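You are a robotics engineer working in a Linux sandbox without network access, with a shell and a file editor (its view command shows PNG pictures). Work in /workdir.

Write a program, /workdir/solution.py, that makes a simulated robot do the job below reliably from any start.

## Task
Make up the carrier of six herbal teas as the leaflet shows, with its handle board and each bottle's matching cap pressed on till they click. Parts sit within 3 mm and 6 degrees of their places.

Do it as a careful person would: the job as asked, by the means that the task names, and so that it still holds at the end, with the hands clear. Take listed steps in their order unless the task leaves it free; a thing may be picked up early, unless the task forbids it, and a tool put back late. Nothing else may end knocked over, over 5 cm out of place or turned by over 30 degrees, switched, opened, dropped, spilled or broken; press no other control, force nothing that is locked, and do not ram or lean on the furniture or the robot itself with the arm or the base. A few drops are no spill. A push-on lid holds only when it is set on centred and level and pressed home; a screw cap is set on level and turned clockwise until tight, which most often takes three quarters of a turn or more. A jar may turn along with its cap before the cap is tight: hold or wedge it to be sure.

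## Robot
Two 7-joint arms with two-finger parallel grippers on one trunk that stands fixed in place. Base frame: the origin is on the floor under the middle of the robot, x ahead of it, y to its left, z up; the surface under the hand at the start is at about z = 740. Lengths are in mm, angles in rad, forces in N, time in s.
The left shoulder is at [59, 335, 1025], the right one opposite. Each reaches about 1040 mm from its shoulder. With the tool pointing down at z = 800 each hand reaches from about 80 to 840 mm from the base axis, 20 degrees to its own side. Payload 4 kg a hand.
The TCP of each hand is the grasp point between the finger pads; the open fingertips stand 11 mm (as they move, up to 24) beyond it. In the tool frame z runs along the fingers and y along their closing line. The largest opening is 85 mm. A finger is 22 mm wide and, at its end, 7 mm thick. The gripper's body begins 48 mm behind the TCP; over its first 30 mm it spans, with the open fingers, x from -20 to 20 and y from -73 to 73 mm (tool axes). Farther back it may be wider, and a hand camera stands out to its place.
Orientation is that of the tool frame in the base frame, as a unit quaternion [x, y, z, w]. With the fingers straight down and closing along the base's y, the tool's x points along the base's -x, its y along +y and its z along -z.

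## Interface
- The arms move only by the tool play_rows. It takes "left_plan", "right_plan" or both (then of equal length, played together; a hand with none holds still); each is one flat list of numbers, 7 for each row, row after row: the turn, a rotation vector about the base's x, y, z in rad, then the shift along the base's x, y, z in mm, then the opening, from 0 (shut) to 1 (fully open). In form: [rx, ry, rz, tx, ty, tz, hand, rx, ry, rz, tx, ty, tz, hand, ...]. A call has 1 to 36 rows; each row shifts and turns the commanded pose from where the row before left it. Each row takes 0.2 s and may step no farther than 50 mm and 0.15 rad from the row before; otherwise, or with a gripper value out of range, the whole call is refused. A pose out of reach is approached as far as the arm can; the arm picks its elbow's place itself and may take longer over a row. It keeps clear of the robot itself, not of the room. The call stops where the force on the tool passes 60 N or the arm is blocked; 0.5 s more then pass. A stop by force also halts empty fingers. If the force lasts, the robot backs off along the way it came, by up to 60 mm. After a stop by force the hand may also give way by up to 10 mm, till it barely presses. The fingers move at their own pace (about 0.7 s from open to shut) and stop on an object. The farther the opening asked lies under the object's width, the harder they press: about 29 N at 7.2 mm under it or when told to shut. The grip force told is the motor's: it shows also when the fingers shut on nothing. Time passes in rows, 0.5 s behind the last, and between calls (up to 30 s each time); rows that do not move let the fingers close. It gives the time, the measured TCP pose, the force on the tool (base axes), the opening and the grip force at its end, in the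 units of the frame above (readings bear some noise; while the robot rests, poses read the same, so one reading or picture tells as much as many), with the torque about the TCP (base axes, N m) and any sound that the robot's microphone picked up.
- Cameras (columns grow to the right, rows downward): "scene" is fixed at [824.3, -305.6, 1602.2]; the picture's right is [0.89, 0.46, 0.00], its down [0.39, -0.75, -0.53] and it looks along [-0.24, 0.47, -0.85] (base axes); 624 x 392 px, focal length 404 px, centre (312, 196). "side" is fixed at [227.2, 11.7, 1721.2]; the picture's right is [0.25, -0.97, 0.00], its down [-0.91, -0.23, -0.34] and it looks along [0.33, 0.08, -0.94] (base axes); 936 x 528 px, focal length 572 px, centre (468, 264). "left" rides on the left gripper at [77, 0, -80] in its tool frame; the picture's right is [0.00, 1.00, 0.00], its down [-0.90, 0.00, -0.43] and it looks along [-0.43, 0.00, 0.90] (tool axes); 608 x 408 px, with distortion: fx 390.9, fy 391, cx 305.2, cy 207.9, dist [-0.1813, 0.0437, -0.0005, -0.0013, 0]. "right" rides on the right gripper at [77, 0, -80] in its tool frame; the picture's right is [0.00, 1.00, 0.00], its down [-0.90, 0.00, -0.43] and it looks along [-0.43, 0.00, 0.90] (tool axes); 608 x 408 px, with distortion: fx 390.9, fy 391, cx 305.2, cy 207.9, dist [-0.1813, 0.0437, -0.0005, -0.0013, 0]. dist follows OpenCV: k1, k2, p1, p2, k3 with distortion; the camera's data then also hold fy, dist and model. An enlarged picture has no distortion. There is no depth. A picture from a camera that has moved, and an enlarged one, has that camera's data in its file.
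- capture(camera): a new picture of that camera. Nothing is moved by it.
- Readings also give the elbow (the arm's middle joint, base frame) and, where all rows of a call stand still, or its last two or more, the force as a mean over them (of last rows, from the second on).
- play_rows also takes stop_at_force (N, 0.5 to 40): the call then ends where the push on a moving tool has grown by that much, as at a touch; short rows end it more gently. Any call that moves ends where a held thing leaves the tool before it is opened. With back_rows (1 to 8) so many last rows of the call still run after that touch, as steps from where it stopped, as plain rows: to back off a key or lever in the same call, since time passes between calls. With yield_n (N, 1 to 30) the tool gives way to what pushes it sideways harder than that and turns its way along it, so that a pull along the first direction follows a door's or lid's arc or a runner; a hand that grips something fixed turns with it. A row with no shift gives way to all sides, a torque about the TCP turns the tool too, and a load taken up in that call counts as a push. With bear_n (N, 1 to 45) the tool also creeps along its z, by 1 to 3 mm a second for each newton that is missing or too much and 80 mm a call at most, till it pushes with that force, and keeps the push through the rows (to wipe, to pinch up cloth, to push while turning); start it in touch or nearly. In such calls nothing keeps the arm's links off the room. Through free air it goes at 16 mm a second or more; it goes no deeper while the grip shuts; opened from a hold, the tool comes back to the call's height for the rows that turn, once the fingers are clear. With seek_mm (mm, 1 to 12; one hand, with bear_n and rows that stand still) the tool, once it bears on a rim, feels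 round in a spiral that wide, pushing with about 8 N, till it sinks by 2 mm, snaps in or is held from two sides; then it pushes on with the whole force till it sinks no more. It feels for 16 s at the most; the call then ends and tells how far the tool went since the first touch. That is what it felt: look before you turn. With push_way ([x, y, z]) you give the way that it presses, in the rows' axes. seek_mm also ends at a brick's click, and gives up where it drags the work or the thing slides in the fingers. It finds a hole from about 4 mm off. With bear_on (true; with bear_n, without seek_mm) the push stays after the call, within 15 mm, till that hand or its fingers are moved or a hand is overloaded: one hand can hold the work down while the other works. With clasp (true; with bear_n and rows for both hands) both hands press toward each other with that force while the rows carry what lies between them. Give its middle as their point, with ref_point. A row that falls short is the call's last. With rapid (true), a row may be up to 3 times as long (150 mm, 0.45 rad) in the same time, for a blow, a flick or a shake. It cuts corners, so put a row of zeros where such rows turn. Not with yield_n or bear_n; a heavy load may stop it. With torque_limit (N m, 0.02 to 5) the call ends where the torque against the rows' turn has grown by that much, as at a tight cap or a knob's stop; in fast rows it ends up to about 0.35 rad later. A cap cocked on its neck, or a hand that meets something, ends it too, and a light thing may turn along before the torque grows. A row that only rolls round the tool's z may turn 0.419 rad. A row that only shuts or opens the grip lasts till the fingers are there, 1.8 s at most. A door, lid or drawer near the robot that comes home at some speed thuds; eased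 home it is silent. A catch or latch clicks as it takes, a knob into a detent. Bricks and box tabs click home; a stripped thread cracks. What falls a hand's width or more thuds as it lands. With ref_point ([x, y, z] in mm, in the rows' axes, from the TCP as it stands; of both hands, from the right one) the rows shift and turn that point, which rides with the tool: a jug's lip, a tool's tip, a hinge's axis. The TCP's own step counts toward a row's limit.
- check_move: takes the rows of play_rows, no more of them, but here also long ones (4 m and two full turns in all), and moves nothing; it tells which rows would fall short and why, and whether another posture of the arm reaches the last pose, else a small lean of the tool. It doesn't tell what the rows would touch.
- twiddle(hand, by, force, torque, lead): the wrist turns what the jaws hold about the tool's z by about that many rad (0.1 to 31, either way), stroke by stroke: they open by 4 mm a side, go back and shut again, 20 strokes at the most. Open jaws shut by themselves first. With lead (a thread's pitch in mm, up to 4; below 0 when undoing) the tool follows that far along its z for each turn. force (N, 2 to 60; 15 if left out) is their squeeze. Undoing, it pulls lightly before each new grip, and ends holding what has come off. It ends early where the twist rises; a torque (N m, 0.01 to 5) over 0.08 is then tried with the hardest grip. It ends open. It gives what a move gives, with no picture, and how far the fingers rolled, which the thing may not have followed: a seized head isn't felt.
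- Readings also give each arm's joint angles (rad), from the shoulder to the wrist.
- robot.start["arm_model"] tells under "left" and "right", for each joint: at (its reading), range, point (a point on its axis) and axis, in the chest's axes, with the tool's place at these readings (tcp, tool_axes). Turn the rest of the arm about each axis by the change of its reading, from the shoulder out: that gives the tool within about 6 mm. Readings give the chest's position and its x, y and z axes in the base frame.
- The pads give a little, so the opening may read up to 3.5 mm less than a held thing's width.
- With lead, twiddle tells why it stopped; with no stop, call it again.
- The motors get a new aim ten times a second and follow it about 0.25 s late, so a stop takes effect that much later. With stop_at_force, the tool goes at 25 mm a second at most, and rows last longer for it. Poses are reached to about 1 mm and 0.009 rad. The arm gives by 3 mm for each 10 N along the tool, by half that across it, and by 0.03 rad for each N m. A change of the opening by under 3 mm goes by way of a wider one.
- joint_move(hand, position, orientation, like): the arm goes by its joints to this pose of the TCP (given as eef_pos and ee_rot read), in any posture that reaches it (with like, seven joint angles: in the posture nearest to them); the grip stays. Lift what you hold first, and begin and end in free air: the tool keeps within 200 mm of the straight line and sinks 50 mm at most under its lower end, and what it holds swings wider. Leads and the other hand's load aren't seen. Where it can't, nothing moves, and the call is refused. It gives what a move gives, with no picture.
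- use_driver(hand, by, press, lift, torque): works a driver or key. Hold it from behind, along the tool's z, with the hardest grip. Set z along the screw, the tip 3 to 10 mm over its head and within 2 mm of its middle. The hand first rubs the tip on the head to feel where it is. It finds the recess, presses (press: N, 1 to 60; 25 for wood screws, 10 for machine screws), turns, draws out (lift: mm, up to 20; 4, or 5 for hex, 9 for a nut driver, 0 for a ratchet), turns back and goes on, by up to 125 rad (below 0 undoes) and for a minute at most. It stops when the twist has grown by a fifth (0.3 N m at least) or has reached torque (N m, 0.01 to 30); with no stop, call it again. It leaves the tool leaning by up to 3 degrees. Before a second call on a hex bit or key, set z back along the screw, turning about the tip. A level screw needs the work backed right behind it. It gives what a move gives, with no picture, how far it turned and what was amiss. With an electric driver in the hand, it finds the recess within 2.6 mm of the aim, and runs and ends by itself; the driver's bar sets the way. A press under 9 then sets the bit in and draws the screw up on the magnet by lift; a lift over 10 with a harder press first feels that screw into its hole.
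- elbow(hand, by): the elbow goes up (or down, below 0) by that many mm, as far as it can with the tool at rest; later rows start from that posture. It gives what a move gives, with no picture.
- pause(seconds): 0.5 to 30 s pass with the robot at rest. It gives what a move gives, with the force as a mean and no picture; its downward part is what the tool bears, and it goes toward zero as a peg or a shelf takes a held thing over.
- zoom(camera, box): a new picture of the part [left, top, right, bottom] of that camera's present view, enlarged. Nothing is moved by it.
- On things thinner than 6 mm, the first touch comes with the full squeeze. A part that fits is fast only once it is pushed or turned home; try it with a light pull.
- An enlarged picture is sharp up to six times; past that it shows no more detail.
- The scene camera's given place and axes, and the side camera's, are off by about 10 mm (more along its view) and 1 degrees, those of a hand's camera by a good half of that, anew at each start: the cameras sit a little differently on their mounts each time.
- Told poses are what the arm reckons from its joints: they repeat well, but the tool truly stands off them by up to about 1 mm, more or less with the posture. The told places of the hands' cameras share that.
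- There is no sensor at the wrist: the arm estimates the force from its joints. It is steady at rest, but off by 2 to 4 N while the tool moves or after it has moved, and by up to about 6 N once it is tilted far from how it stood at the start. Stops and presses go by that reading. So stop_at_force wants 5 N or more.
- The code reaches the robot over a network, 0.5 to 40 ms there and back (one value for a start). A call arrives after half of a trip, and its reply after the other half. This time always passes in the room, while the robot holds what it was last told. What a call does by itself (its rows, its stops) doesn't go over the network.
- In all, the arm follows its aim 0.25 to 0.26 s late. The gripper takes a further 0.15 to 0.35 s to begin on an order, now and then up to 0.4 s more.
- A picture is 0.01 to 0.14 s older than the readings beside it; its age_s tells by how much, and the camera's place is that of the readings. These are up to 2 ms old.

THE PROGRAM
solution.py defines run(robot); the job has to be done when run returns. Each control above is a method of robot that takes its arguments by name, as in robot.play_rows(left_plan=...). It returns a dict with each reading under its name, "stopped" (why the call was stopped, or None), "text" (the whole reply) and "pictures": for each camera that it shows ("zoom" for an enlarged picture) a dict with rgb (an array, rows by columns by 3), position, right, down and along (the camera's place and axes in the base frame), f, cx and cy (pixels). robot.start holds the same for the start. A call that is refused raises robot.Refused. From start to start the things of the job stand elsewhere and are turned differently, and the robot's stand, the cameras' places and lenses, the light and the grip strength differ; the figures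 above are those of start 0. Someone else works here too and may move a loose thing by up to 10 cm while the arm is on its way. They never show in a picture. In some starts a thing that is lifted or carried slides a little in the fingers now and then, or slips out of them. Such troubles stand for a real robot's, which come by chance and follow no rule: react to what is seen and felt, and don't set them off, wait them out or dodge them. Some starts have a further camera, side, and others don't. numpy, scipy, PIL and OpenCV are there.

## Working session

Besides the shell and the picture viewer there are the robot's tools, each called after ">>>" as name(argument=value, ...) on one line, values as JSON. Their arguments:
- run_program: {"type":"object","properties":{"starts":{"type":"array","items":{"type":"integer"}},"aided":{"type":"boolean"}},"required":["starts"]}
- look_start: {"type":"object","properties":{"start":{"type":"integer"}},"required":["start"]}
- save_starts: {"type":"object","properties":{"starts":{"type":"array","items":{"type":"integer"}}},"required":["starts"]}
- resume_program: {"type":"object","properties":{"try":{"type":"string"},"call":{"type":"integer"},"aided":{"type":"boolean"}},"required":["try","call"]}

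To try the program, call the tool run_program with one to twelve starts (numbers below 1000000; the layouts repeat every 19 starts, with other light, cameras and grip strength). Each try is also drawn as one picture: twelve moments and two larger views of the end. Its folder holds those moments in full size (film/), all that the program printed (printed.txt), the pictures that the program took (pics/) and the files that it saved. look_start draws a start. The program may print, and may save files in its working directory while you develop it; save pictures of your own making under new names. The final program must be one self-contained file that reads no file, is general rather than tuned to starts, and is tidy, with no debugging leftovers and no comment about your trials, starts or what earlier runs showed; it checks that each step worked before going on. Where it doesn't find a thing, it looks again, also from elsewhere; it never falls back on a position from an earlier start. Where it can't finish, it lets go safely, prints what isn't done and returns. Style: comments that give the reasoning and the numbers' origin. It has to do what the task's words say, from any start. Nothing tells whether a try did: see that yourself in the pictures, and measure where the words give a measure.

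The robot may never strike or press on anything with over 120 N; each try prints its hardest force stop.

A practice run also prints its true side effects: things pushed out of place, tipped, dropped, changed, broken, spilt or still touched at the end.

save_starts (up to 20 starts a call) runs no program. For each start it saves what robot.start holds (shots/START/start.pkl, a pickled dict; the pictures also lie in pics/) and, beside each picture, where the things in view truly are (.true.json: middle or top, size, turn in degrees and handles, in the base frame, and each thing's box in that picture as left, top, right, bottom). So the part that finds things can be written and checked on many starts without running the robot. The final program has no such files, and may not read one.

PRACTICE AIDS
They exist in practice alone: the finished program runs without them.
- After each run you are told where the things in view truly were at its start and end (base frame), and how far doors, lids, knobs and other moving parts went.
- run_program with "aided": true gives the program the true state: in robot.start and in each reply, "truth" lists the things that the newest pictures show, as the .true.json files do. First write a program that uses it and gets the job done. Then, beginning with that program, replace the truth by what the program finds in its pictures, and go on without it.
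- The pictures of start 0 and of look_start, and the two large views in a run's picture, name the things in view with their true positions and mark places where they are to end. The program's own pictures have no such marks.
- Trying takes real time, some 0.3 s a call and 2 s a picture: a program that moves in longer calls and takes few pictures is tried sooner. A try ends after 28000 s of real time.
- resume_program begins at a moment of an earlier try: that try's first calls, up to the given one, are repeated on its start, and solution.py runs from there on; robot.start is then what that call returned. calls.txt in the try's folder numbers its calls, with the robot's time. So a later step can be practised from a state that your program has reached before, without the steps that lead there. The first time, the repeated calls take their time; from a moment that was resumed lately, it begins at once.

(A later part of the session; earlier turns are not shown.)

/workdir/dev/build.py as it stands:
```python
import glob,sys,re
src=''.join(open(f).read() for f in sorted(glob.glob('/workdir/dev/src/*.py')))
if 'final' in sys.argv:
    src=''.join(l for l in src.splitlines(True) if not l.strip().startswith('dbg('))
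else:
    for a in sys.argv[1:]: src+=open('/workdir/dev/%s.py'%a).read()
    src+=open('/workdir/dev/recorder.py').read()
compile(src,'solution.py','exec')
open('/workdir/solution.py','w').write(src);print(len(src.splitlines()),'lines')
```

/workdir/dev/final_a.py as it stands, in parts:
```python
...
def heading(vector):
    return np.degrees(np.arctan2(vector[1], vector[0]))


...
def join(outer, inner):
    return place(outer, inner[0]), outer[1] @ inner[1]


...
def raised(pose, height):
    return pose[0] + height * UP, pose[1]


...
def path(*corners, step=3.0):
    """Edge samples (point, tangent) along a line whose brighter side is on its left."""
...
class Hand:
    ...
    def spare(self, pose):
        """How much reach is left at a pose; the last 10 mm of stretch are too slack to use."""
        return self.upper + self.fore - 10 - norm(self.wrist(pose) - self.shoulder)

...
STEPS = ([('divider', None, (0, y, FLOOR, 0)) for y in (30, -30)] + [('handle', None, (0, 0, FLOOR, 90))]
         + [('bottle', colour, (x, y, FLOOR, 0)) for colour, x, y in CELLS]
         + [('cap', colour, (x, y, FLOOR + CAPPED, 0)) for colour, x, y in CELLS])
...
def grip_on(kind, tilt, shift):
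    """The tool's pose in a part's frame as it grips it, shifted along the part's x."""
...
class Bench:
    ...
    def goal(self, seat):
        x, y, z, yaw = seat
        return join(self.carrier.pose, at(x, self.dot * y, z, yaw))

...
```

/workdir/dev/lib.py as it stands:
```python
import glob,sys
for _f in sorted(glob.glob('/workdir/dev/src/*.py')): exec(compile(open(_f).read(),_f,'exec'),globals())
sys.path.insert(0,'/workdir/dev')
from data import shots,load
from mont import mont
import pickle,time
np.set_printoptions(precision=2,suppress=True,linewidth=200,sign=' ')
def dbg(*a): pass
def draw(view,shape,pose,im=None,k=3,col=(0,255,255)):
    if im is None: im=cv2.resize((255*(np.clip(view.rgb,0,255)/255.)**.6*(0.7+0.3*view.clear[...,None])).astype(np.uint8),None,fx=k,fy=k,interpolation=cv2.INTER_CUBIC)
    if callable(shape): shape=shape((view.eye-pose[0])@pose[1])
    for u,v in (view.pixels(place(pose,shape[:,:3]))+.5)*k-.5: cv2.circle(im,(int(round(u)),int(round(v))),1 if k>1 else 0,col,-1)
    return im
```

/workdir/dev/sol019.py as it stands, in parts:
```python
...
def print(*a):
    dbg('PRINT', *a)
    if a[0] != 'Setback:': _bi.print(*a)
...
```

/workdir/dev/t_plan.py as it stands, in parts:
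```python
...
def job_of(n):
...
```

>>> run_program(starts=[95,96,97,98,99,100,101,102,103,104,105,106])

```text
start 95: the program ran to its end; ended at 483 s after 326 calls; force stops 0; side effects: none; picture: runs/023_start95/film.png
truly, at the start (base frame, mm): wooden bottle carrier middle [632.0, 126.0, 771.0], turned -95.0 degrees; short divider middle [749.0, -35.0, 777.0], turned 0.0 degrees; short divider middle [749.0, -75.0, 777.0], turned 0.0 degrees; yellow tea bottle middle [445.0, 190.0, 802.0], turned -4.0 degrees; yellow tea bottle middle [738.0, 405.0, 802.0], turned 34.0 degrees; red tea bottle middle [720.0, 289.0, 802.0], turned 9.0 degrees; red tea bottle middle [521.0, 288.0, 802.0], turned 50.0 degrees; green tea bottle middle [630.0, 303.0, 802.0], turned -11.0 degrees; green tea bottle middle [506.0, 373.0, 802.0], turned 14.0 degrees; handle board middle [749.0, -115.0, 829.0], turned 0.0 degrees; yellow bottle cap middle [575.0, -34.0, 747.0], turned 62.0 degrees; yellow bottle cap middle [444.0, -34.0, 747.0], turned 71.0 degrees; red bottle cap middle [503.0, -118.0, 747.0], turned 108.0 degrees; red bottle cap middle [514.0, -30.0, 747.0], turned 90.0 degrees; green bottle cap middle [626.0, -197.0, 747.0], turned 119.0 degrees; green bottle cap middle [599.0, -121.0, 747.0], turned 93.0 degrees
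truly, at the end (base frame, mm): wooden bottle carrier middle [632.0, 126.0, 771.0], turned -95.0 degrees; short divider middle [635.0, 156.0, 781.0], turned -5.0 degrees; short divider middle [629.0, 96.0, 781.0], turned -6.0 degrees; yellow tea bottle middle [668.0, 183.0, 810.0], turned -2.0 degrees; yellow tea bottle middle [608.0, 190.0, 810.0], turned -16.0 degrees; red tea bottle middle [602.0, 130.0, 810.0], turned 4.0 degrees; red tea bottle middle [662.0, 123.0, 810.0], turned 44.0 degrees; green tea bottle middle [595.0, 70.0, 810.0], turned -16.0 degrees; green tea bottle middle [656.0, 64.0, 810.0], turned 8.0 degrees; handle board middle [632.0, 126.0, 833.0], turned 85.0 degrees; yellow bottle cap middle [608.0, 190.0, 868.0], turned 35.0 degrees; yellow bottle cap middle [668.0, 183.0, 868.0], turned 74.0 degrees; red bottle cap middle [662.0, 123.0, 868.0], turned 102.0 degrees; red bottle cap middle [602.0, 130.0, 868.0], turned 93.0 degrees; green bottle cap middle [595.0, 70.0, 868.0], turned 122.0 degrees; green bottle cap middle [656.0, 64.0, 868.0], turned 88.0 degrees
Done

start 96: the program ran to its end; ended at 2616 s after 1410 calls; force stops 0; side effects: none; picture: runs/023_start96/film.png
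truly, at the start (base frame, mm): wooden bottle carrier middle [700.0, 107.0, 771.0], turned -82.0 degrees; short divider middle [749.0, -35.0, 777.0], turned 0.0 degrees; short divider middle [749.0, -75.0, 777.0], turned 0.0 degrees; yellow tea bottle middle [548.0, 186.0, 802.0], turned -64.0 degrees; yellow tea bottle middle [721.0, 387.0, 802.0], turned 47.0 degrees; red tea bottle middle [752.0, 296.0, 802.0], turned 30.0 degrees; red tea bottle middle [617.0, 420.0, 802.0], turned 1.0 degrees; green tea bottle middle [664.0, 280.0, 802.0], turned 4.0 degrees; green tea bottle middle [461.0, 271.0, 802.0], turned -7.0 degrees; handle board middle [749.0, -115.0, 829.0], turned 0.0 degrees; yellow bottle cap middle [577.0, 47.0, 747.0], turned 78.0 degrees; yellow bottle cap middle [503.0, -189.0, 747.0], turned 97.0 degrees; red bottle cap middle [526.0, -113.0, 747.0], turned 79.0 degrees; red bottle cap middle [404.0, 82.0, 747.0], turned 116.0 degrees; green bottle cap middle [667.0, -163.0, 747.0], turned 61.0 degrees; green bottle cap middle [492.0, -13.0, 747.0], turned 80.0 degrees
truly, at the end (base frame, mm): wooden bottle carrier middle [700.0, 107.0, 771.0], turned -82.0 degrees; short divider middle [696.0, 137.0, 781.0], turned 8.0 degrees; short divider middle [704.0, 77.0, 781.0], turned 8.0 degrees; yellow tea bottle middle [548.0, 186.0, 802.0], turned -64.0 degrees; yellow tea bottle middle [721.0, 387.0, 802.0], turned 47.0 degrees; red tea bottle middle [752.0, 296.0, 802.0], turned 30.0 degrees; red tea bottle middle [617.0, 420.0, 802.0], turned 1.0 degrees; green tea bottle middle [664.0, 280.0, 802.0], turned 4.0 degrees; green tea bottle middle [461.0, 271.0, 802.0], turned -7.0 degrees; handle board middle [557.0, -81.0, 825.0],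 turned -30.0 degrees; yellow bottle cap middle [577.0, 47.0, 747.0], turned 78.0 degrees; yellow bottle cap middle [509.0, -200.0, 747.0], turned 86.0 degrees; red bottle cap middle [514.0, -142.0, 747.0], turned 80.0 degrees; red bottle cap middle [404.0, 82.0, 747.0], turned 116.0 degrees; green bottle cap middle [690.0, -169.0, 747.0], turned 71.0 degrees; green bottle cap middle [510.0, 67.0, 747.0], turned 13.0 degrees
Setback: there is no room to grip the handle
Setback: the handle has slipped out
Setback: the handle has moved
Setback: the handle has moved
Setback: there is no room to grip the handle
Setback: the handle has slipped out
Setback: there is no room to grip the handle
Setback: there is no room to grip the handle
Setback: there is no room to grip the handle
Setback: there is no room to grip the handle
Not done: 1 handle, 2 yellow bottle, 2 red bottle, 2 green bottle, 2 yellow cap, 2 red cap, 2 green cap

start 97: the program ran to its end; ended at 500 s after 327 calls; force stops 0; side effects: none; picture: runs/023_start97/film.png
truly, at the start (base frame, mm): wooden bottle carrier middle [650.0, 115.0, 771.0], turned -83.0 degrees; short divider middle [749.0, -35.0, 777.0], turned 0.0 degrees; short divider middle [749.0, -75.0, 777.0], turned 0.0 degrees; yellow tea bottle middle [483.0, 255.0, 802.0], turned -5.0 degrees; yellow tea bottle middle [751.0, 410.0, 802.0], turned 55.0 degrees; red tea bottle middle [721.0, 323.0, 802.0], turned 9.0 degrees; red tea bottle middle [643.0, 386.0, 802.0], turned 6.0 degrees; green tea bottle middle [554.0, 278.0, 802.0], turned -5.0 degrees; green tea bottle middle [476.0, 331.0, 802.0], turned 0.0 degrees; handle board middle [749.0, -115.0, 829.0], turned 0.0 degrees; yellow bottle cap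 middle [600.0, -34.0, 747.0], turned 95.0 degrees; yellow bottle cap middle [435.0, -178.0, 747.0], turned 66.0 degrees; red bottle cap middle [410.0, -11.0, 747.0], turned 74.0 degrees; red bottle cap middle [505.0, 44.0, 747.0], turned 58.0 degrees; green bottle cap middle [552.0, -186.0, 747.0], turned 98.0 degrees; green bottle cap middle [474.0, -36.0, 747.0], turned 102.0 degrees
truly, at the end (base frame, mm): wooden bottle carrier middle [650.0, 115.0, 771.0], turned -83.0 degrees; short divider middle [646.0, 145.0, 781.0], turned 7.0 degrees; short divider middle [654.0, 85.0, 781.0], turned 7.0 degrees; yellow tea bottle middle [672.0, 179.0, 810.0], turned 10.0 degrees; yellow tea bottle middle [613.0, 170.0, 810.0], turned 18.0 degrees; red tea bottle middle [621.0, 111.0, 810.0], turned 17.0 degrees; red tea bottle middle [680.0, 119.0, 810.0], turned 14.0 degrees; green tea bottle middle [687.0, 59.0, 810.0], turned 3.0 degrees; green tea bottle middle [629.0, 52.0, 810.0], turned 8.0 degrees; handle board middle [650.0, 115.0, 833.0], turned 97.0 degrees; yellow bottle cap middle [613.0, 170.0, 868.0], turned 48.0 degrees; yellow bottle cap middle [672.0, 179.0, 868.0], turned 73.0 degrees; red bottle cap middle [621.0, 111.0, 868.0], turned 90.0 degrees; red bottle cap middle [680.0, 119.0, 868.0], turned 65.0 degrees; green bottle cap middle [687.0, 59.0, 868.0], turned 105.0 degrees; green bottle cap middle [629.0, 52.0, 868.0], turned 118.0 degrees
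Done

start 98: the program ran to its end; ended at 485 s after 328 calls; force stops 0; side effects: none; picture: runs/023_start98/film.png
truly, at the start (base frame, mm): wooden bottle carrier middle [671.0, 121.0, 771.0], turned -102.0 degrees; short divider middle [749.0, -35.0, 777.0], turned 0.0 degrees; short divider middle [749.0, -75.0, 777.0], turned 0.0 degrees; yellow tea bottle middle [460.0, 211.0, 802.0], turned -3.0 degrees; yellow tea bottle middle [804.0, 372.0, 802.0], turned 43.0 degrees; red tea bottle middle [710.0, 313.0, 802.0], turned 27.0 degrees; red tea bottle middle [609.0, 375.0, 802.0], turned -5.0 degrees; green tea bottle middle [535.0, 173.0, 802.0], turned 19.0 degrees; green tea bottle middle [538.0, 290.0, 802.0], turned 15.0 degrees; handle board middle [749.0, -115.0, 829.0], turned 0.0 degrees; yellow bottle cap middle [467.0, 59.0, 747.0], turned 115.0 degrees; yellow bottle cap middle [436.0, -117.0, 747.0], turned 91.0 degrees; red bottle cap middle [410.0, -50.0, 747.0], turned 52.0 degrees; red bottle cap middle [546.0, -23.0, 747.0], turned 91.0 degrees; green bottle cap middle [514.0, -181.0, 747.0], turned 124.0 degrees; green bottle cap middle [588.0, -136.0, 747.0], turned 92.0 degrees
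truly, at the end (base frame, mm): wooden bottle carrier middle [671.0, 120.0, 771.0], turned -102.0 degrees; short divider middle [676.0, 150.0, 781.0], turned -12.0 degrees; short divider middle [664.0, 91.0, 781.0], turned -12.0 degrees; yellow tea bottle middle [711.0, 173.0, 810.0], turned -7.0 degrees; yellow tea bottle middle [653.0, 185.0, 810.0], turned 31.0 degrees; red tea bottle middle [641.0, 128.0, 810.0], turned 15.0 degrees; red tea bottle middle [699.0, 114.0, 810.0], turned -17.0 degrees; green tea bottle middle [629.0, 68.0, 810.0], turned 16.0 degrees; green tea bottle middle [688.0, 55.0, 810.0], turned 3.0 degrees; handle board middle [671.0, 120.0, 833.0], turned 79.0 degrees; yellow bottle cap middle [711.0, 173.0, 868.0], turned 111.0 degrees; yellow bottle cap middle [653.0, 185.0, 868.0], turned 117.0 degrees; red bottle cap middle [641.0, 128.0, 868.0], turned 47.0 degrees; red bottle cap middle [699.0, 114.0, 868.0], turned 79.0 degrees; green bottle cap middle [688.0, 55.0, 868.0], turned 112.0 degrees; green bottle cap middle [629.0, 68.0, 868.0], turned 80.0 degrees
Done

start 99: the program ran to its end; ended at 494 s after 327 calls; force stops 0; side effects: none; picture: runs/023_start99/film.png
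truly, at the start (base frame, mm): wooden bottle carrier middle [631.0, 123.0, 771.0], turned -82.0 degrees; short divider middle [749.0, -35.0, 777.0], turned 0.0 degrees; short divider middle [749.0, -75.0, 777.0], turned 0.0 degrees; yellow tea bottle middle [470.0, 278.0, 802.0], turned -62.0 degrees; yellow tea bottle middle [727.0, 390.0, 802.0], turned 59.0 degrees; red tea bottle middle [703.0, 290.0, 802.0], turned 46.0 degrees; red tea bottle middle [642.0, 429.0, 802.0], turned 17.0 degrees; green tea bottle middle [571.0, 303.0, 802.0], turned 1.0 degrees; green tea bottle middle [450.0, 366.0, 802.0], turned -38.0 degrees; handle board middle [753.0, -115.0, 829.0], turned 0.0 degrees; yellow bottle cap middle [476.0, 48.0, 747.0], turned 77.0 degrees; yellow bottle cap middle [457.0, -190.0, 747.0], turned 105.0 degrees; red bottle cap middle [505.0, -89.0, 747.0], turned 97.0 degrees; red bottle cap middle [574.0, -27.0, 747.0], turned 73.0 degrees; green bottle cap middle [598.0, -167.0, 747.0], turned 81.0 degrees; green bottle cap middle [624.0, -105.0, 747.0], turned 79.0 degrees
truly, at the end (base frame, mm): wooden bottle carrier middle [631.0, 123.0, 771.0], turned -82.0 degrees; short divider middle [627.0, 152.0, 781.0], turned 8.0 degrees; short divider middle [635.0, 93.0, 781.0], turned 8.0 degrees; yellow tea bottle middle [594.0, 179.0, 810.0], turned -54.0 degrees; yellow tea bottle middle [654.0, 186.0, 810.0], turned 75.0 degrees; red tea bottle middle [661.0, 128.0, 810.0], turned 54.0 degrees; red tea bottle middle [603.0, 119.0, 810.0], turned -12.0 degrees; green tea bottle middle [610.0, 58.0, 810.0], turned 9.0 degrees; green tea bottle middle [671.0, 68.0, 810.0], turned -30.0 degrees; handle board middle [631.0, 123.0, 833.0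], turned 98.0 degrees; yellow bottle cap middle [594.0, 179.0, 868.0], turned 77.0 degrees; yellow bottle cap middle [654.0, 186.0, 868.0], turned 113.0 degrees; red bottle cap middle [661.0, 128.0, 868.0], turned 105.0 degrees; red bottle cap middle [603.0, 119.0, 868.0], turned 59.0 degrees; green bottle cap middle [610.0, 58.0, 868.0], turned 97.0 degrees; green bottle cap middle [671.0, 68.0, 868.0], turned 56.0 degrees
Done

start 100: the program ran to its end; ended at 543 s after 354 calls; force stops 0; side effects: none; picture: runs/023_start100/film.png
truly, at the start (base frame, mm): wooden bottle carrier middle [609.0, 115.0, 771.0], turned -101.0 degrees; short divider middle [749.0, -35.0, 777.0], turned 0.0 degrees; short divider middle [749.0, -75.0, 777.0], turned 0.0 degrees; yellow tea bottle middle [432.0, 223.0, 802.0], turned -28.0 degrees; yellow tea bottle middle [793.0, 385.0, 802.0], turned 47.0 degrees; red tea bottle middle [743.0, 226.0, 802.0], turned 40.0 degrees; red tea bottle middle [636.0, 423.0, 802.0], turned 20.0 degrees; green tea bottle middle [611.0, 275.0, 802.0], turned -21.0 degrees; green tea bottle middle [500.0, 324.0, 802.0], turned -30.0 degrees; handle board middle [749.0, -115.0, 829.0], turned 0.0 degrees; yellow bottle cap middle [483.0, 61.0, 747.0], turned 99.0 degrees; yellow bottle cap middle [449.0, -103.0, 747.0], turned 62.0 degrees; red bottle cap middle [599.0, -43.0, 747.0], turned 103.0 degrees; red bottle cap middle [448.0, -14.0, 747.0], turned 101.0 degrees; green bottle cap middle [515.0, -44.0, 747.0], turned 106.0 degrees; green bottle cap middle [608.0, -136.0, 747.0], turned 119.0 degrees
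truly, at the end (base frame, mm): wooden bottle carrier middle [609.0, 115.0, 771.0], turned -101.0 degrees; short divider middle [615.0, 144.0, 781.0], turned -11.0 degrees; short divider middle [604.0, 85.0, 781.0], turned -11.0 degrees; yellow tea bottle middle [649.0, 168.0, 810.0], turned -30.0 degrees; yellow tea bottle middle [591.0, 178.0, 810.0], turned 37.0 degrees; red tea bottle middle [639.0, 109.0, 810.0], turned 29.0 degrees; red tea bottle middle [579.0, 120.0, 810.0], turned -27.0 degrees; green tea bottle middle [569.0, 61.0, 810.0], turned -24.0 degrees; green tea bottle middle [629.0, 50.0, 810.0], turned -41.0 degrees; handle board middle [609.0, 115.0, 833.0], turned 79.0 degrees; yellow bottle cap middle [591.0, 178.0, 868.0], turned 127.0 degrees; yellow bottle cap middle [649.0, 168.0, 868.0], turned 60.0 degrees; red bottle cap middle [579.0, 120.0, 868.0], turned 55.0 degrees; red bottle cap middle [639.0, 109.0, 868.0], turned 94.0 degrees; green bottle cap middle [569.0, 61.0, 868.0], turned 103.0 degrees; green bottle cap middle [629.0, 50.0, 868.0], turned 109.0 degrees
Setback: the red cap has been moved
Done

start 101: the program ran to its end; ended at 505 s after 327 calls; force stops 0; side effects: none; picture: runs/023_start101/film.png
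truly, at the start (base frame, mm): wooden bottle carrier middle [685.0, 117.0, 771.0], turned -98.0 degrees; short divider middle [749.0, -35.0, 777.0], turned 0.0 degrees; short divider middle [749.0, -75.0, 777.0], turned 0.0 degrees; yellow tea bottle middle [452.0, 229.0, 802.0], turned -73.0 degrees; yellow tea bottle middle [725.0, 406.0, 802.0], turned 51.0 degrees; red tea bottle middle [723.0, 288.0, 802.0], turned 39.0 degrees; red tea bottle middle [629.0, 420.0, 802.0], turned 48.0 degrees; green tea bottle middle [550.0, 247.0, 802.0], turned -16.0 degrees; green tea bottle middle [470.0, 361.0, 802.0], turned -40.0 degrees; handle board middle [749.0, -115.0, 829.0], turned 0.0 degrees; yellow bottle cap middle [647.0, -39.0, 747.0], turned 97.0 degrees; yellow bottle cap middle [420.0, -42.0, 747.0], turned 111.0 degrees; red bottle cap middle [517.0, -115.0, 747.0], turned 74.0 degrees; red bottle cap middle [547.0, 25.0, 747.0], turned 89.0 degrees; green bottle cap middle [688.0, -196.0, 747.0], turned 95.0 degrees; green bottle cap middle [613.0, -144.0, 747.0], turned 126.0 degrees
truly, at the end (base frame, mm): wooden bottle carrier middle [685.0, 117.0, 771.0], turned -98.0 degrees; short divider middle [690.0, 147.0, 781.0], turned -8.0 degrees; short divider middle [681.0, 87.0, 781.0], turned -8.0 degrees; yellow tea bottle middle [725.0, 172.0, 810.0], turned -73.0 degrees; yellow tea bottle middle [665.0, 179.0, 810.0], turned -2.0 degrees; red tea bottle middle [717.0, 112.0, 810.0], turned 31.0 degrees; red tea bottle middle [656.0, 120.0, 810.0], turned 3.0 degrees; green tea bottle middle [648.0, 61.0, 810.0], turned -16.0 degrees; green tea bottle middle [706.0, 54.0, 810.0], turned -48.0 degrees; handle board middle [685.0, 117.0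, 833.0], turned 82.0 degrees; yellow bottle cap middle [665.0, 179.0, 868.0], turned 67.0 degrees; yellow bottle cap middle [725.0, 172.0, 868.0], turned 110.0 degrees; red bottle cap middle [717.0, 112.0, 868.0], turned 66.0 degrees; red bottle cap middle [656.0, 120.0, 868.0], turned 89.0 degrees; green bottle cap middle [648.0, 61.0, 868.0], turned 108.0 degrees; green bottle cap middle [706.0, 54.0, 868.0], turned 130.0 degrees
Done

start 102: the program ran to its end; ended at 727 s after 460 calls; force stops 0; side effects: none; picture: runs/023_start102/film.png
truly, at the start (base frame, mm): wooden bottle carrier middle [697.0, 129.0, 771.0], turned -83.0 degrees; short divider middle [749.0, -35.0, 777.0], turned 0.0 degrees; short divider middle [749.0, -75.0, 777.0], turned 0.0 degrees; yellow tea bottle middle [437.0, 212.0, 802.0], turned -59.0 degrees; yellow tea bottle middle [736.0, 391.0, 802.0], turned 37.0 degrees; red tea bottle middle [715.0, 304.0, 802.0], turned 41.0 degrees; red tea bottle middle [628.0, 424.0, 802.0], turned 4.0 degrees; green tea bottle middle [571.0, 285.0, 802.0], turned 15.0 degrees; green tea bottle middle [450.0, 358.0, 802.0], turned 11.0 degrees; handle board middle [749.0, -115.0, 829.0], turned 0.0 degrees; yellow bottle cap middle [495.0, 55.0, 747.0], turned 127.0 degrees; yellow bottle cap middle [479.0, -158.0, 747.0], turned 103.0 degrees; red bottle cap middle [407.0, -6.0, 747.0], turned 113.0 degrees; red bottle cap middle [501.0, -42.0, 747.0], turned 78.0 degrees; green bottle cap middle [591.0, -202.0, 747.0], turned 128.0 degrees; green bottle cap middle [591.0, -96.0, 747.0], turned 55.0 degrees
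truly, at the end (base frame, mm): wooden bottle carrier middle [697.0, 129.0, 771.0], turned -83.0 degrees; short divider middle [693.0, 159.0, 781.0], turned 7.0 degrees; short divider middle [701.0, 99.0, 781.0], turned 7.0 degrees; yellow tea bottle middle [661.0, 185.0, 810.0], turned -52.0 degrees; yellow tea bottle middle [720.0, 192.0, 810.0], turned 52.0 degrees; red tea bottle middle [727.0, 134.0, 810.0], turned 48.0 degrees; red tea bottle middle [668.0, 126.0, 810.0], turned -26.0 degrees; green tea bottle middle [675.0, 65.0, 810.0], turned 22.0 degrees; green tea bottle middle [734.0, 74.0, 810.0], turned 10.0 degrees; handle board middle [697.0, 129.0, 833.0], turned 97.0 degrees; yellow bottle cap middle [720.0, 192.0, 868.0], turned 135.0 degrees; yellow bottle cap middle [661.0, 185.0, 868.0], turned 103.0 degrees; red bottle cap middle [668.0, 126.0, 868.0], turned 128.0 degrees; red bottle cap middle [727.0, 134.0, 868.0], turned 85.0 degrees; green bottle cap middle [675.0, 65.0, 868.0], turned 144.0 degrees; green bottle cap middle [734.0, 74.0, 868.0], turned 62.0 degrees
Setback: the arm fell short
Setback: it found no way there; nothing moved
Setback: it found no way there; nothing moved
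Setback: it found no way there; nothing moved
Setback: it found no way there; nothing moved
Setback: it found no way there; nothing moved
Setback: it found no way there; nothing moved
Setback: it found no way there; nothing moved
Setback: it found no way there; nothing moved
Setback: it found no way there; nothing moved
Setback: it found no way there; nothing moved
Setback: it found no way there; nothing moved
Done

start 103: the program ran to its end; ended at 486 s after 326 calls; force stops 0; side effects: none; picture: runs/023_start103/film.png
truly, at the start (base frame, mm): wooden bottle carrier middle [619.0, 126.0, 771.0], turned -93.0 degrees; short divider middle [749.0, -35.0, 777.0], turned 0.0 degrees; short divider middle [749.0, -75.0, 777.0], turned 0.0 degrees; yellow tea bottle middle [486.0, 240.0, 802.0], turned -45.0 degrees; yellow tea bottle middle [746.0, 407.0, 802.0], turned 48.0 degrees; red tea bottle middle [765.0, 174.0, 802.0], turned 44.0 degrees; red tea bottle middle [639.0, 400.0, 802.0], turned 30.0 degrees; green tea bottle middle [709.0, 297.0, 802.0], turned 23.0 degrees; green tea bottle middle [516.0, 334.0, 802.0], turned -7.0 degrees; handle board middle [749.0, -115.0, 829.0], turned 0.0 degrees; yellow bottle cap middle [650.0, -70.0, 747.0], turned 122.0 degrees; yellow bottle cap middle [426.0, -73.0, 747.0], turned 52.0 degrees; red bottle cap middle [426.0, 20.0, 747.0], turned 57.0 degrees; red bottle cap middle [439.0, 86.0, 747.0], turned 91.0 degrees; green bottle cap middle [517.0, -197.0, 747.0], turned 74.0 degrees; green bottle cap middle [493.0, -56.0, 747.0], turned 108.0 degrees
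truly, at the end (base frame, mm): wooden bottle carrier middle [619.0, 126.0, 771.0], turned -93.0 degrees; short divider middle [621.0, 156.0, 781.0], turned -3.0 degrees; short divider middle [618.0, 96.0, 781.0], turned -3.0 degrees; yellow tea bottle middle [653.0, 185.0, 810.0], turned -40.0 degrees; yellow tea bottle middle [592.0, 188.0, 810.0], turned 0.0 degrees; red tea bottle middle [650.0, 123.0, 810.0], turned 42.0 degrees; red tea bottle middle [589.0, 128.0, 810.0], turned -2.0 degrees; green tea bottle middle [587.0, 68.0, 810.0], turned 21.0 degrees; green tea bottle middle [647.0, 65.0, 810.0], turned -9.0 degrees; handle board middle [619.0, 126.0, 833.0], turned 87.0 degrees; yellow bottle cap middle [653.0, 185.0, 868.0], turned 119.0 degrees; yellow bottle cap middle [592.0, 188.0, 868.0], turned 49.0 degrees; red bottle cap middle [589.0, 128.0, 868.0], turned 62.0 degrees; red bottle cap middle [650.0, 123.0, 868.0], turned 43.0 degrees; green bottle cap middle [647.0, 65.0, 868.0], turned 72.0 degrees; green bottle cap middle [587.0, 68.0, 868.0], turned 113.0 degrees
Done

start 104: the program ran to its end; ended at 500 s after 328 calls; force stops 0; side effects: none; picture: runs/023_start104/film.png
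truly, at the start (base frame, mm): wooden bottle carrier middle [654.0, 121.0, 771.0], turned -102.0 degrees; short divider middle [749.0, -35.0, 777.0], turned 0.0 degrees; short divider middle [749.0, -75.0, 777.0], turned 0.0 degrees; yellow tea bottle middle [534.0, 288.0, 802.0], turned -62.0 degrees; yellow tea bottle middle [725.0, 415.0, 802.0], turned 64.0 degrees; red tea bottle middle [713.0, 333.0, 802.0], turned 13.0 degrees; red tea bottle middle [623.0, 366.0, 802.0], turned 32.0 degrees; green tea bottle middle [615.0, 283.0, 802.0], turned 0.0 degrees; green tea bottle middle [448.0, 353.0, 802.0], turned 1.0 degrees; handle board middle [749.0, -115.0, 829.0], turned 0.0 degrees; yellow bottle cap middle [631.0, -39.0, 747.0], turned 66.0 degrees; yellow bottle cap middle [435.0, -177.0, 747.0], turned 74.0 degrees; red bottle cap middle [439.0, -27.0, 747.0], turned 103.0 degrees; red bottle cap middle [531.0, -22.0, 747.0], turned 94.0 degrees; green bottle cap middle [522.0, -164.0, 747.0], turned 76.0 degrees; green bottle cap middle [614.0, -123.0, 747.0], turned 75.0 degrees
truly, at the end (base frame, mm): wooden bottle carrier middle [654.0, 121.0, 771.0], turned -102.0 degrees; short divider middle [660.0, 150.0, 781.0], turned -12.0 degrees; short divider middle [648.0, 92.0, 781.0], turned -12.0 degrees; yellow tea bottle middle [696.0, 174.0, 810.0], turned -68.0 degrees; yellow tea bottle middle [638.0, 187.0, 810.0], turned 2.0 degrees; red tea bottle middle [625.0, 127.0, 810.0], turned 1.0 degrees; red tea bottle middle [683.0, 115.0, 810.0], turned 19.0 degrees; green tea bottle middle [609.0, 69.0, 810.0], turned -5.0 degrees; green tea bottle middle [671.0, 56.0, 810.0], turned -11.0 degrees; handle board middle [654.0, 121.0, 833.0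], turned 78.0 degrees; yellow bottle cap middle [638.0, 187.0, 868.0], turned 136.0 degrees; yellow bottle cap middle [696.0, 174.0, 868.0], turned 69.0 degrees; red bottle cap middle [625.0, 127.0, 868.0], turned 98.0 degrees; red bottle cap middle [683.0, 115.0, 868.0], turned 82.0 degrees; green bottle cap middle [609.0, 69.0, 868.0], turned 70.0 degrees; green bottle cap middle [671.0, 56.0, 868.0], turned 63.0 degrees
Done

start 105: the program ran to its end; ended at 506 s after 326 calls; force stops 0; side effects: none; picture: runs/023_start105/film.png
truly, at the start (base frame, mm): wooden bottle carrier middle [698.0, 109.0, 771.0], turned -88.0 degrees; short divider middle [749.0, -35.0, 777.0], turned 0.0 degrees; short divider middle [749.0, -75.0, 777.0], turned 0.0 degrees; yellow tea bottle middle [452.0, 231.0, 802.0], turned -30.0 degrees; yellow tea bottle middle [741.0, 386.0, 802.0], turned 40.0 degrees; red tea bottle middle [738.0, 276.0, 802.0], turned 49.0 degrees; red tea bottle middle [615.0, 367.0, 802.0], turned 21.0 degrees; green tea bottle middle [539.0, 195.0, 802.0], turned 22.0 degrees; green tea bottle middle [439.0, 334.0, 802.0], turned -19.0 degrees; handle board middle [749.0, -115.0, 829.0], turned 0.0 degrees; yellow bottle cap middle [597.0, -40.0, 747.0], turned 100.0 degrees; yellow bottle cap middle [524.0, -155.0, 747.0], turned 88.0 degrees; red bottle cap middle [593.0, 19.0, 747.0], turned 94.0 degrees; red bottle cap middle [514.0, 32.0, 747.0], turned 67.0 degrees; green bottle cap middle [695.0, -166.0, 747.0], turned 125.0 degrees; green bottle cap middle [526.0, -42.0, 747.0], turned 77.0 degrees
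truly, at the end (base frame, mm): wooden bottle carrier middle [698.0, 109.0, 771.0], turned -88.0 degrees; short divider middle [696.0, 139.0, 781.0], turned 2.0 degrees; short divider middle [699.0, 79.0, 781.0], turned 2.0 degrees; yellow tea bottle middle [726.0, 170.0, 810.0], turned -21.0 degrees; yellow tea bottle middle [666.0, 167.0, 810.0], turned 42.0 degrees; red tea bottle middle [667.0, 108.0, 810.0], turned 51.0 degrees; red tea bottle middle [728.0, 110.0, 810.0], turned 23.0 degrees; green tea bottle middle [729.0, 50.0, 810.0], turned 15.0 degrees; green tea bottle middle [670.0, 47.0, 810.0], turned -18.0 degrees; handle board middle [698.0, 109.0, 833.0], turned 92.0 degrees; yellow bottle cap middle [666.0, 167.0, 868.0], turned 43.0 degrees; yellow bottle cap middle [726.0, 170.0, 868.0], turned 89.0 degrees; red bottle cap middle [667.0, 108.0, 868.0], turned 104.0 degrees; red bottle cap middle [728.0, 110.0, 868.0], turned 99.0 degrees; green bottle cap middle [670.0, 47.0, 868.0], turned -151.0 degrees; green bottle cap middle [729.0, 50.0, 868.0], turned 78.0 degrees
Done

start 106: the program ran to its end; ended at 490 s after 328 calls; force stops 0; side effects: none; picture: runs/023_start106/film.png
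truly, at the start (base frame, mm): wooden bottle carrier middle [678.0, 111.0, 771.0], turned -84.0 degrees; short divider middle [749.0, -35.0, 777.0], turned 0.0 degrees; short divider middle [749.0, -75.0, 777.0], turned 0.0 degrees; yellow tea bottle middle [541.0, 242.0, 802.0], turned -69.0 degrees; yellow tea bottle middle [743.0, 407.0, 802.0], turned 51.0 degrees; red tea bottle middle [718.0, 306.0, 802.0], turned 47.0 degrees; red tea bottle middle [666.0, 384.0, 802.0], turned 0.0 degrees; green tea bottle middle [633.0, 282.0, 802.0], turned -3.0 degrees; green tea bottle middle [576.0, 372.0, 802.0], turned 5.0 degrees; handle board middle [749.0, -115.0, 829.0], turned 0.0 degrees; yellow bottle cap middle [608.0, -42.0, 747.0], turned 79.0 degrees; yellow bottle cap middle [431.0, -168.0, 747.0], turned 61.0 degrees; red bottle cap middle [454.0, 14.0, 747.0], turned 108.0 degrees; red bottle cap middle [422.0, 87.0, 747.0], turned 63.0 degrees; green bottle cap middle [660.0, -178.0, 747.0], turned 56.0 degrees; green bottle cap middle [480.0, -77.0, 747.0], turned 117.0 degrees
truly, at the end (base frame, mm): wooden bottle carrier middle [678.0, 111.0, 771.0], turned -84.0 degrees; short divider middle [675.0, 141.0, 781.0], turned 6.0 degrees; short divider middle [682.0, 81.0, 781.0], turned 6.0 degrees; yellow tea bottle middle [702.0, 174.0, 810.0], turned -55.0 degrees; yellow tea bottle middle [643.0, 167.0, 810.0], turned 12.0 degrees; red tea bottle middle [709.0, 114.0, 810.0], turned 53.0 degrees; red tea bottle middle [649.0, 108.0, 810.0], turned 6.0 degrees; green tea bottle middle [655.0, 48.0, 810.0], turned 3.0 degrees; green tea bottle middle [716.0, 56.0, 810.0], turned 12.0 degrees; handle board middle [678.0, 111.0, 833.0], turned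 96.0 degrees; yellow bottle cap middle [643.0, 167.0, 868.0], turned 47.0 degrees; yellow bottle cap middle [702.0, 174.0, 868.0], turned 67.0 degrees; red bottle cap middle [649.0, 108.0, 868.0], turned 119.0 degrees; red bottle cap middle [709.0, 114.0, 868.0], turned 69.0 degrees; green bottle cap middle [655.0, 48.0, 868.0], turned 70.0 degrees; green bottle cap middle [716.0, 56.0, 868.0], turned 123.0 degrees
Done
```

```bash
cd /workdir; ls runs/023_start96 runs/023_start96/pics | head -40; ls runs/023_start96/pics | wc -l; sed -n 1,100p runs/023_start96/calls.txt | cut -c1-150 | tail -70
```

```text
runs/023_start96:
calls.txt
film
film.png
pics
printed.txt
solution.py

runs/023_start96/pics:
000_left.json
000_left.png
000_right.json
000_right.png
000_scene.json
000_scene.png
000_side.json
000_side.png
002_right.json
002_right.png
005_right.json
005_right.png
007_left.json
007_left.png
010_left.json
010_left.png
012_left.json
012_left.png
014_left.json
014_left.png
017_left.json
017_left.png
019_left.json
019_left.png
021_left.json
021_left.png
024_left.json
024_left.png
027_left.json
027_left.png
029_left.json
902
31 42.1 s capture
32 43.6 s play_rows
33 43.7 s capture
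34 59.9 s play_rows
35 59.9 s capture
36 61.5 s play_rows
37 61.5 s capture
38 62.3 s play_rows
39 64.0 s play_rows
40 65.5 s play_rows
41 65.5 s capture
42 68.8 s play_rows
43 68.8 s capture
44 69.7 s play_rows
45 70.4 s play_rows
46 70.5 s capture
47 71.2 s play_rows
48 79.2 s play_rows
49 79.9 s play_rows
50 81.4 s play_rows
51 83.1 s play_rows
52 83.1 s capture
53 86.9 s play_rows
54 88.3 s play_rows
55 89.2 s play_rows
56 90.1 s play_rows
57 91.0 s play_rows
58 91.9 s play_rows
59 93.4 s play_rows
60 95.3 s play_rows
61 95.3 s capture
62 96.8 s play_rows
63 96.8 s capture
64 98.8 s play_rows
65 98.8 s capture
66 101.3 s play_rows
67 101.3 s capture
68 102.8 s play_rows
69 102.8 s capture
70 105.3 s play_rows
71 105.3 s capture
72 117.4 s play_rows
73 121.0 s play_rows
74 121.1 s capture
75 122.8 s play_rows
76 122.8 s capture
77 124.7 s play_rows
78 124.7 s capture
79 125.8 s play_rows
80 125.8 s capture
81 127.7 s play_rows
82 127.7 s capture
83 143.1 s play_rows
84 147.2 s play_rows
85 147.2 s capture
86 148.1 s play_rows
87 148.1 s capture
88 150.0 s play_rows
89 150.0 s capture
90 151.9 s play_rows
91 151.9 s capture
92 153.1 s play_rows
93 153.1 s capture
94 168.5 s play_rows
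95 172.1 s play_rows
96 172.1 s capture
97 173.1 s play_rows
98 177.6 s play_rows
99 178.3 s play_rows
100 179.6 s play_rows
```

View /workdir/runs/023_start96/film.png

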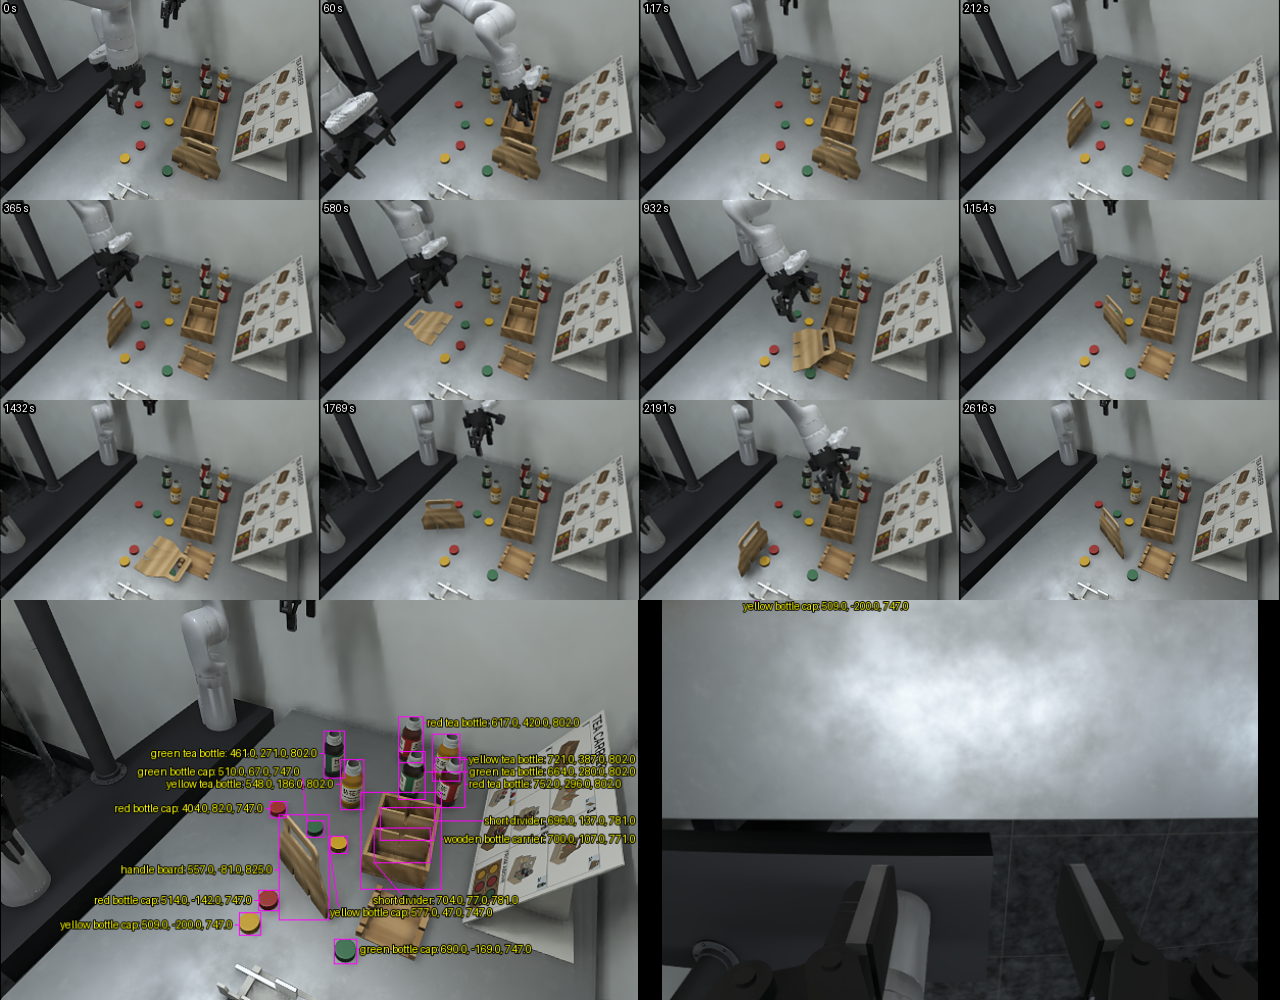

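>>> save_starts(starts=[96,102,1,20,39,58,77])

```text
shots/96: start.pkl, pics/000_scene.true.json, pics/000_right.true.json, pics/000_left.true.json, pics/000_side.true.json
shots/102: start.pkl, pics/000_scene.true.json, pics/000_right.true.json, pics/000_left.true.json, pics/000_side.true.json
shots/1: start.pkl, pics/000_scene.true.json, pics/000_right.true.json, pics/000_left.true.json, pics/000_side.true.json
shots/20: start.pkl, pics/000_scene.true.json, pics/000_right.true.json, pics/000_left.true.json, pics/000_side.true.json
shots/39: start.pkl, pics/000_scene.true.json, pics/000_right.true.json, pics/000_left.true.json, pics/000_side.true.json
shots/58: start.pkl, pics/000_scene.true.json, pics/000_right.true.json, pics/000_left.true.json, pics/000_side.true.json
shots/77: start.pkl, pics/000_scene.true.json, pics/000_right.true.json, pics/000_left.true.json, pics/000_side.true.json
```

```bash
cd /workdir; cat dev/t_plan.py | head -50; cat runs/023_start102/calls.txt | awk '{print $1,$2,$4}' | grep -n "joint_move\|elbow" | head -30
```

```text
from lib import *
import json
class Fake:
    def __init__(s,start): s.start=start
def truth(n):
    T={}
    for f in glob.glob(f'shots/{n}/**/*.true.json',recursive=True):
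        J=json.load(open(f));J=J if isinstance(J,list) else J.get('things',J)
        for t in J: T[t['name'],tuple(t['centre'])]=t
    return list(T.values())
def job_of(n):
    j=Job(Fake(pickle.load(open(f'shots/{n}/start.pkl','rb'))))
    for t in truth(n):
        c=t['centre'];nm=t['name']
        if 'carrier' in nm: j.carrier=Thing('carrier',at(c[0],c[1],740,t['yaw']+90))
        elif 'divider' in nm: j.loose.append(Thing('divider',at(c[0],c[1],744,t['yaw'])))
        elif 'handle' in nm: j.loose.append(Thing('handle',at(c[0],c[1],744,t['yaw'])))
        elif 'tea bottle' in nm: j.loose.append(Thing('bottle',at(c[0],c[1],740),nm.split()[0]))
        elif 'bottle cap' in nm: j.loose.append(Thing('cap',at(c[0],c[1],740),nm.split()[0]))
    j.rack=Thing('rack',at(749,-75,744))
    return j
if __name__=='__main__':
  for n in range(19):
    j=job_of(n);o=[];t0=time.time();H=None
    for k,(kind,col,seat) in enumerate(STEPS):
        h=j.right if kind=='handle' else j.left;g=j.goal(seat)
        if k==1:
            H=[t for t in j.loose if t.kind=='handle'][0];o.append('(%.0f)'%min(j.choose(h,t,g)[0] for t in j.loose if t.kind==kind));j.loose.remove(H)
        if k==2:j.loose.append(H)
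        P=[(j.choose(h,t,g),t) for t in j.loose if (t.kind,t.colour)==(kind,col)]
        if not P: o.append('--');continue
        p,t=min(P,key=lambda f:f[0][0])
        o.append('INF' if p[0]==np.inf else '%.0f:%d/%d/%d'%(p[0],p[4],p[5],round(heading(p[2][1][:,0]))))
        j.loose.remove(t);t.pose=g;j.placed.append(t)
    print(n,' '.join(o),'%.0fs'%(time.time()-t0))
43:43 73.4 elbow
52:52 84.7 elbow
80:80 138.7 elbow
88:88 155.4 elbow
90:90 159.5 elbow
92:92 162.4 elbow
99:99 172.3 elbow
101:101 175.1 elbow
103:103 179.2 elbow
105:105 182.1 elbow
112:112 191.8 elbow
114:114 194.7 elbow
116:116 199.3 elbow
118:118 203.0 elbow
125:125 213.5 elbow
127:127 217.1 elbow
129:129 221.8 elbow
131:131 225.4 elbow
138:138 235.1 elbow
140:140 238.1 elbow
142:142 242.1 elbow
144:144 245.7 elbow
151:151 255.3 elbow
153:153 259.0 elbow
155:155 263.6 elbow
157:157 267.3 elbow
158:158 284.4 joint_move
186:186 338.6 elbow
195:195 355.1 elbow
269:269 471.3 elbow
```

```bash
cd /workdir; cat > dev/t_reach.py <<'E'
import sys;sys.path.insert(0,'/workdir/dev')
from t_plan import *
for n in (96,1,20,39,58,77,102):
    j=job_of(n);j.dot=1;h=j.right
    s=j.robot.start
    g=j.goal(STEPS[2][2])
    print(n,'chest',s['chest position'],'sh',h.shoulder,'%.1f %.1f %.1f'%(h.upper,h.fore,h.length),'carrier',j.carrier.pose[0],'%.1f'%heading(j.carrier.pose[1][:,0]),[round(h.spare(raised(join(g,grip_on('handle',t,0)),72)),1) for t in (40,43,46,49,52,55,60)])
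for n in range(19):
    j=job_of(n);j.dot=1;h=j.right
    g=j.goal(STEPS[2][2])
    print(n,'carrier',j.carrier.pose[0],'%.1f'%heading(j.carrier.pose[1][:,0]),np.array([h.spare(raised(join(g,grip_on('handle',t,0)),72)) for t in (40,43,46,49,52,55,60)]))
E
python dev/t_reach.py; grep -h "take handle" runs/0*_start{20,39,58,77}/log.txt | head; ls -d runs/0*_start{1,20,39,58,77}
```

```text
96 chest [-0.2, 0.1, 1024.9] sh [  59.8 -335.3 1024.9] 420.8 314.3 309.5 carrier [ 700.  107.  740.] 8.0 [np.float64(-13.1), np.float64(-7.8), np.float64(-2.7), np.float64(2.0), np.float64(6.4), np.float64(10.5), np.float64(16.4)]
1 chest [0.1, 0.0, 1024.8] sh [  59.7 -335.4 1024.8] 420.8 314.4 309.5 carrier [ 700.  107.  740.] 8.0 [np.float64(-13.3), np.float64(-7.9), np.float64(-2.9), np.float64(1.8), np.float64(6.2), np.float64(10.3), np.float64(16.3)]
20 chest [-0.0, 0.1, 1024.9] sh [  59.6 -335.3 1024.9] 420.8 314.5 309.5 carrier [ 700.  107.  740.] 8.0 [np.float64(-13.2), np.float64(-7.9), np.float64(-2.8), np.float64(1.9), np.float64(6.3), np.float64(10.3), np.float64(16.3)]
39 chest [-0.1, 0.1, 1024.8] sh [  60.3 -335.3 1024.8] 420.8 314.4 309.5 carrier [ 700.  107.  740.] 8.0 [np.float64(-12.6), np.float64(-7.3), np.float64(-2.3), np.float64(2.5), np.float64(6.9), np.float64(10.9), np.float64(16.9)]
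58 chest [0.1, 0.1, 1024.8] sh [  61.9 -335.  1024.8] 420.8 314.5 309.5 carrier [ 700.  107.  740.] 8.0 [np.float64(-11.1), np.float64(-5.7), np.float64(-0.7), np.float64(4.1), np.float64(8.5), np.float64(12.5), np.float64(18.5)]
77 chest [0.1, 0.2, 1024.9] sh [  60.3 -335.2 1024.9] 420.8 314.4 309.5 carrier [ 700.  107.  740.] 8.0 [np.float64(-12.6), np.float64(-7.3), np.float64(-2.2), np.float64(2.5), np.float64(6.9), np.float64(11.0), np.float64(16.9)]
102 chest [-0.2, -0.2, 1024.7] sh [  61.8 -335.2 1024.7] 420.8 314.4 309.5 carrier [ 697.  129.  740.] 7.0 [np.float64(-12.6), np.float64(-6.7), np.float64(-1.1), np.float64(4.2), np.float64(9.2), np.float64(13.7), np.float64(20.4)]
0 carrier [ 632.  126.  740.] -5.0 [  81.32   90.62   99.53  108.    115.98  123.44  134.6 ]
1 carrier [ 700.  107.  740.] 8.0 [-13.26  -7.93  -2.89   1.84   6.25  10.31  16.25]
2 carrier [ 650.  115.  740.] 7.0 [ 32.72  38.89  44.74  50.25  55.39  60.15  67.15]
3 carrier [ 671.  121.  740.] -12.0 [  72.01   82.43   92.43  101.96  110.97  119.43  132.13]
4 carrier [ 631.  123.  740.] 8.0 [ 43.95  50.21  56.15  61.74  66.96  71.79  78.9 ]
5 carrier [ 609.  114.  740.] -11.0 [ 125.74  136.51  146.88  156.77  166.14  174.94  188.18]
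6 carrier [ 685.  117.  740.] -8.0 [  49.52   58.86   67.8    76.3    84.32   91.81  103.02]
7 carrier [ 697.  129.  740.] 7.0 [-14.27  -8.36  -2.76   2.51   7.43  11.97  18.66]
8 carrier [ 619.  126.  740.] -3.0 [  87.58   96.59  105.21  113.39  121.11  128.31  139.07]
9 carrier [ 654.  121.  740.] -12.0 [  85.83   96.41  106.58  116.27  125.45  134.06  147.01]
10 carrier [ 698.  109.  740.] 2.0 [ 10.04  16.83  23.29  29.39  35.09  40.38  48.21]
11 carrier [ 678.  111.  740.] 6.0 [ 13.13  19.21  24.97  30.39  35.45  40.13  47.02]
12 carrier [ 617.  123.  740.] -6.0 [ 100.24  109.92  119.2   128.04  136.38  144.18  155.88]
13 carrier [ 681.  136.  740.] -7.0 [ 42.13  51.53  60.54  69.1   77.17  84.72  96.02]
14 carrier [ 685.  113.  740.] 3.0 [ 15.6   22.34  28.74  34.77  40.42  45.66  53.4 ]
15 carrier [ 673.  135.  740.] -5.0 [ 43.3   52.32  60.94  69.14  76.85  84.06  94.84]
16 carrier [ 616.  120.  740.] 6.0 [  63.85   70.69   77.19   83.31   89.05   94.36  102.21]
17 carrier [ 614.  106.  740.] 3.0 [  81.46   88.83   95.84  102.46  108.67  114.44  122.98]
18 carrier [ 654.  122.  740.] -10.0 [  78.58   88.73   98.46  107.73  116.5   124.71  137.04]
[41] take handle [ 750.39 -115.04  745.01] cost 5.2 yaw 0 put 98 tilt 49
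[141] take handle [ 749.9  -115.33  744.36] cost 5.2 yaw -0 put 98 tilt 49
[60] take handle [ 748.59 -115.42  745.37] cost 5.0 yaw -0 put 98 tilt 46
[580] take handle [435.26  -4.76 742.12] cost 5.8 yaw 75 put 98 tilt 46
[67] take handle [ 749.96 -114.28  745.38] cost 5.2 yaw -0 put 98 tilt 49
[211] take handle [ 631.94 -201.09  740.21] cost 5.5 yaw -30 put 98 tilt 49
runs/005_start1
runs/009_start1
runs/010_start1
runs/011_start39
runs/013_start39
runs/014_start39
runs/015_start39
runs/017_start58
runs/019_start77grep: runs/0*_start20/log.txt: No such file or directory
ls: cannot access 'runs/0*_start20': No such file or directory
```

```bash
cd /workdir; python dev/build.py short
```

```text
2221 lines
```

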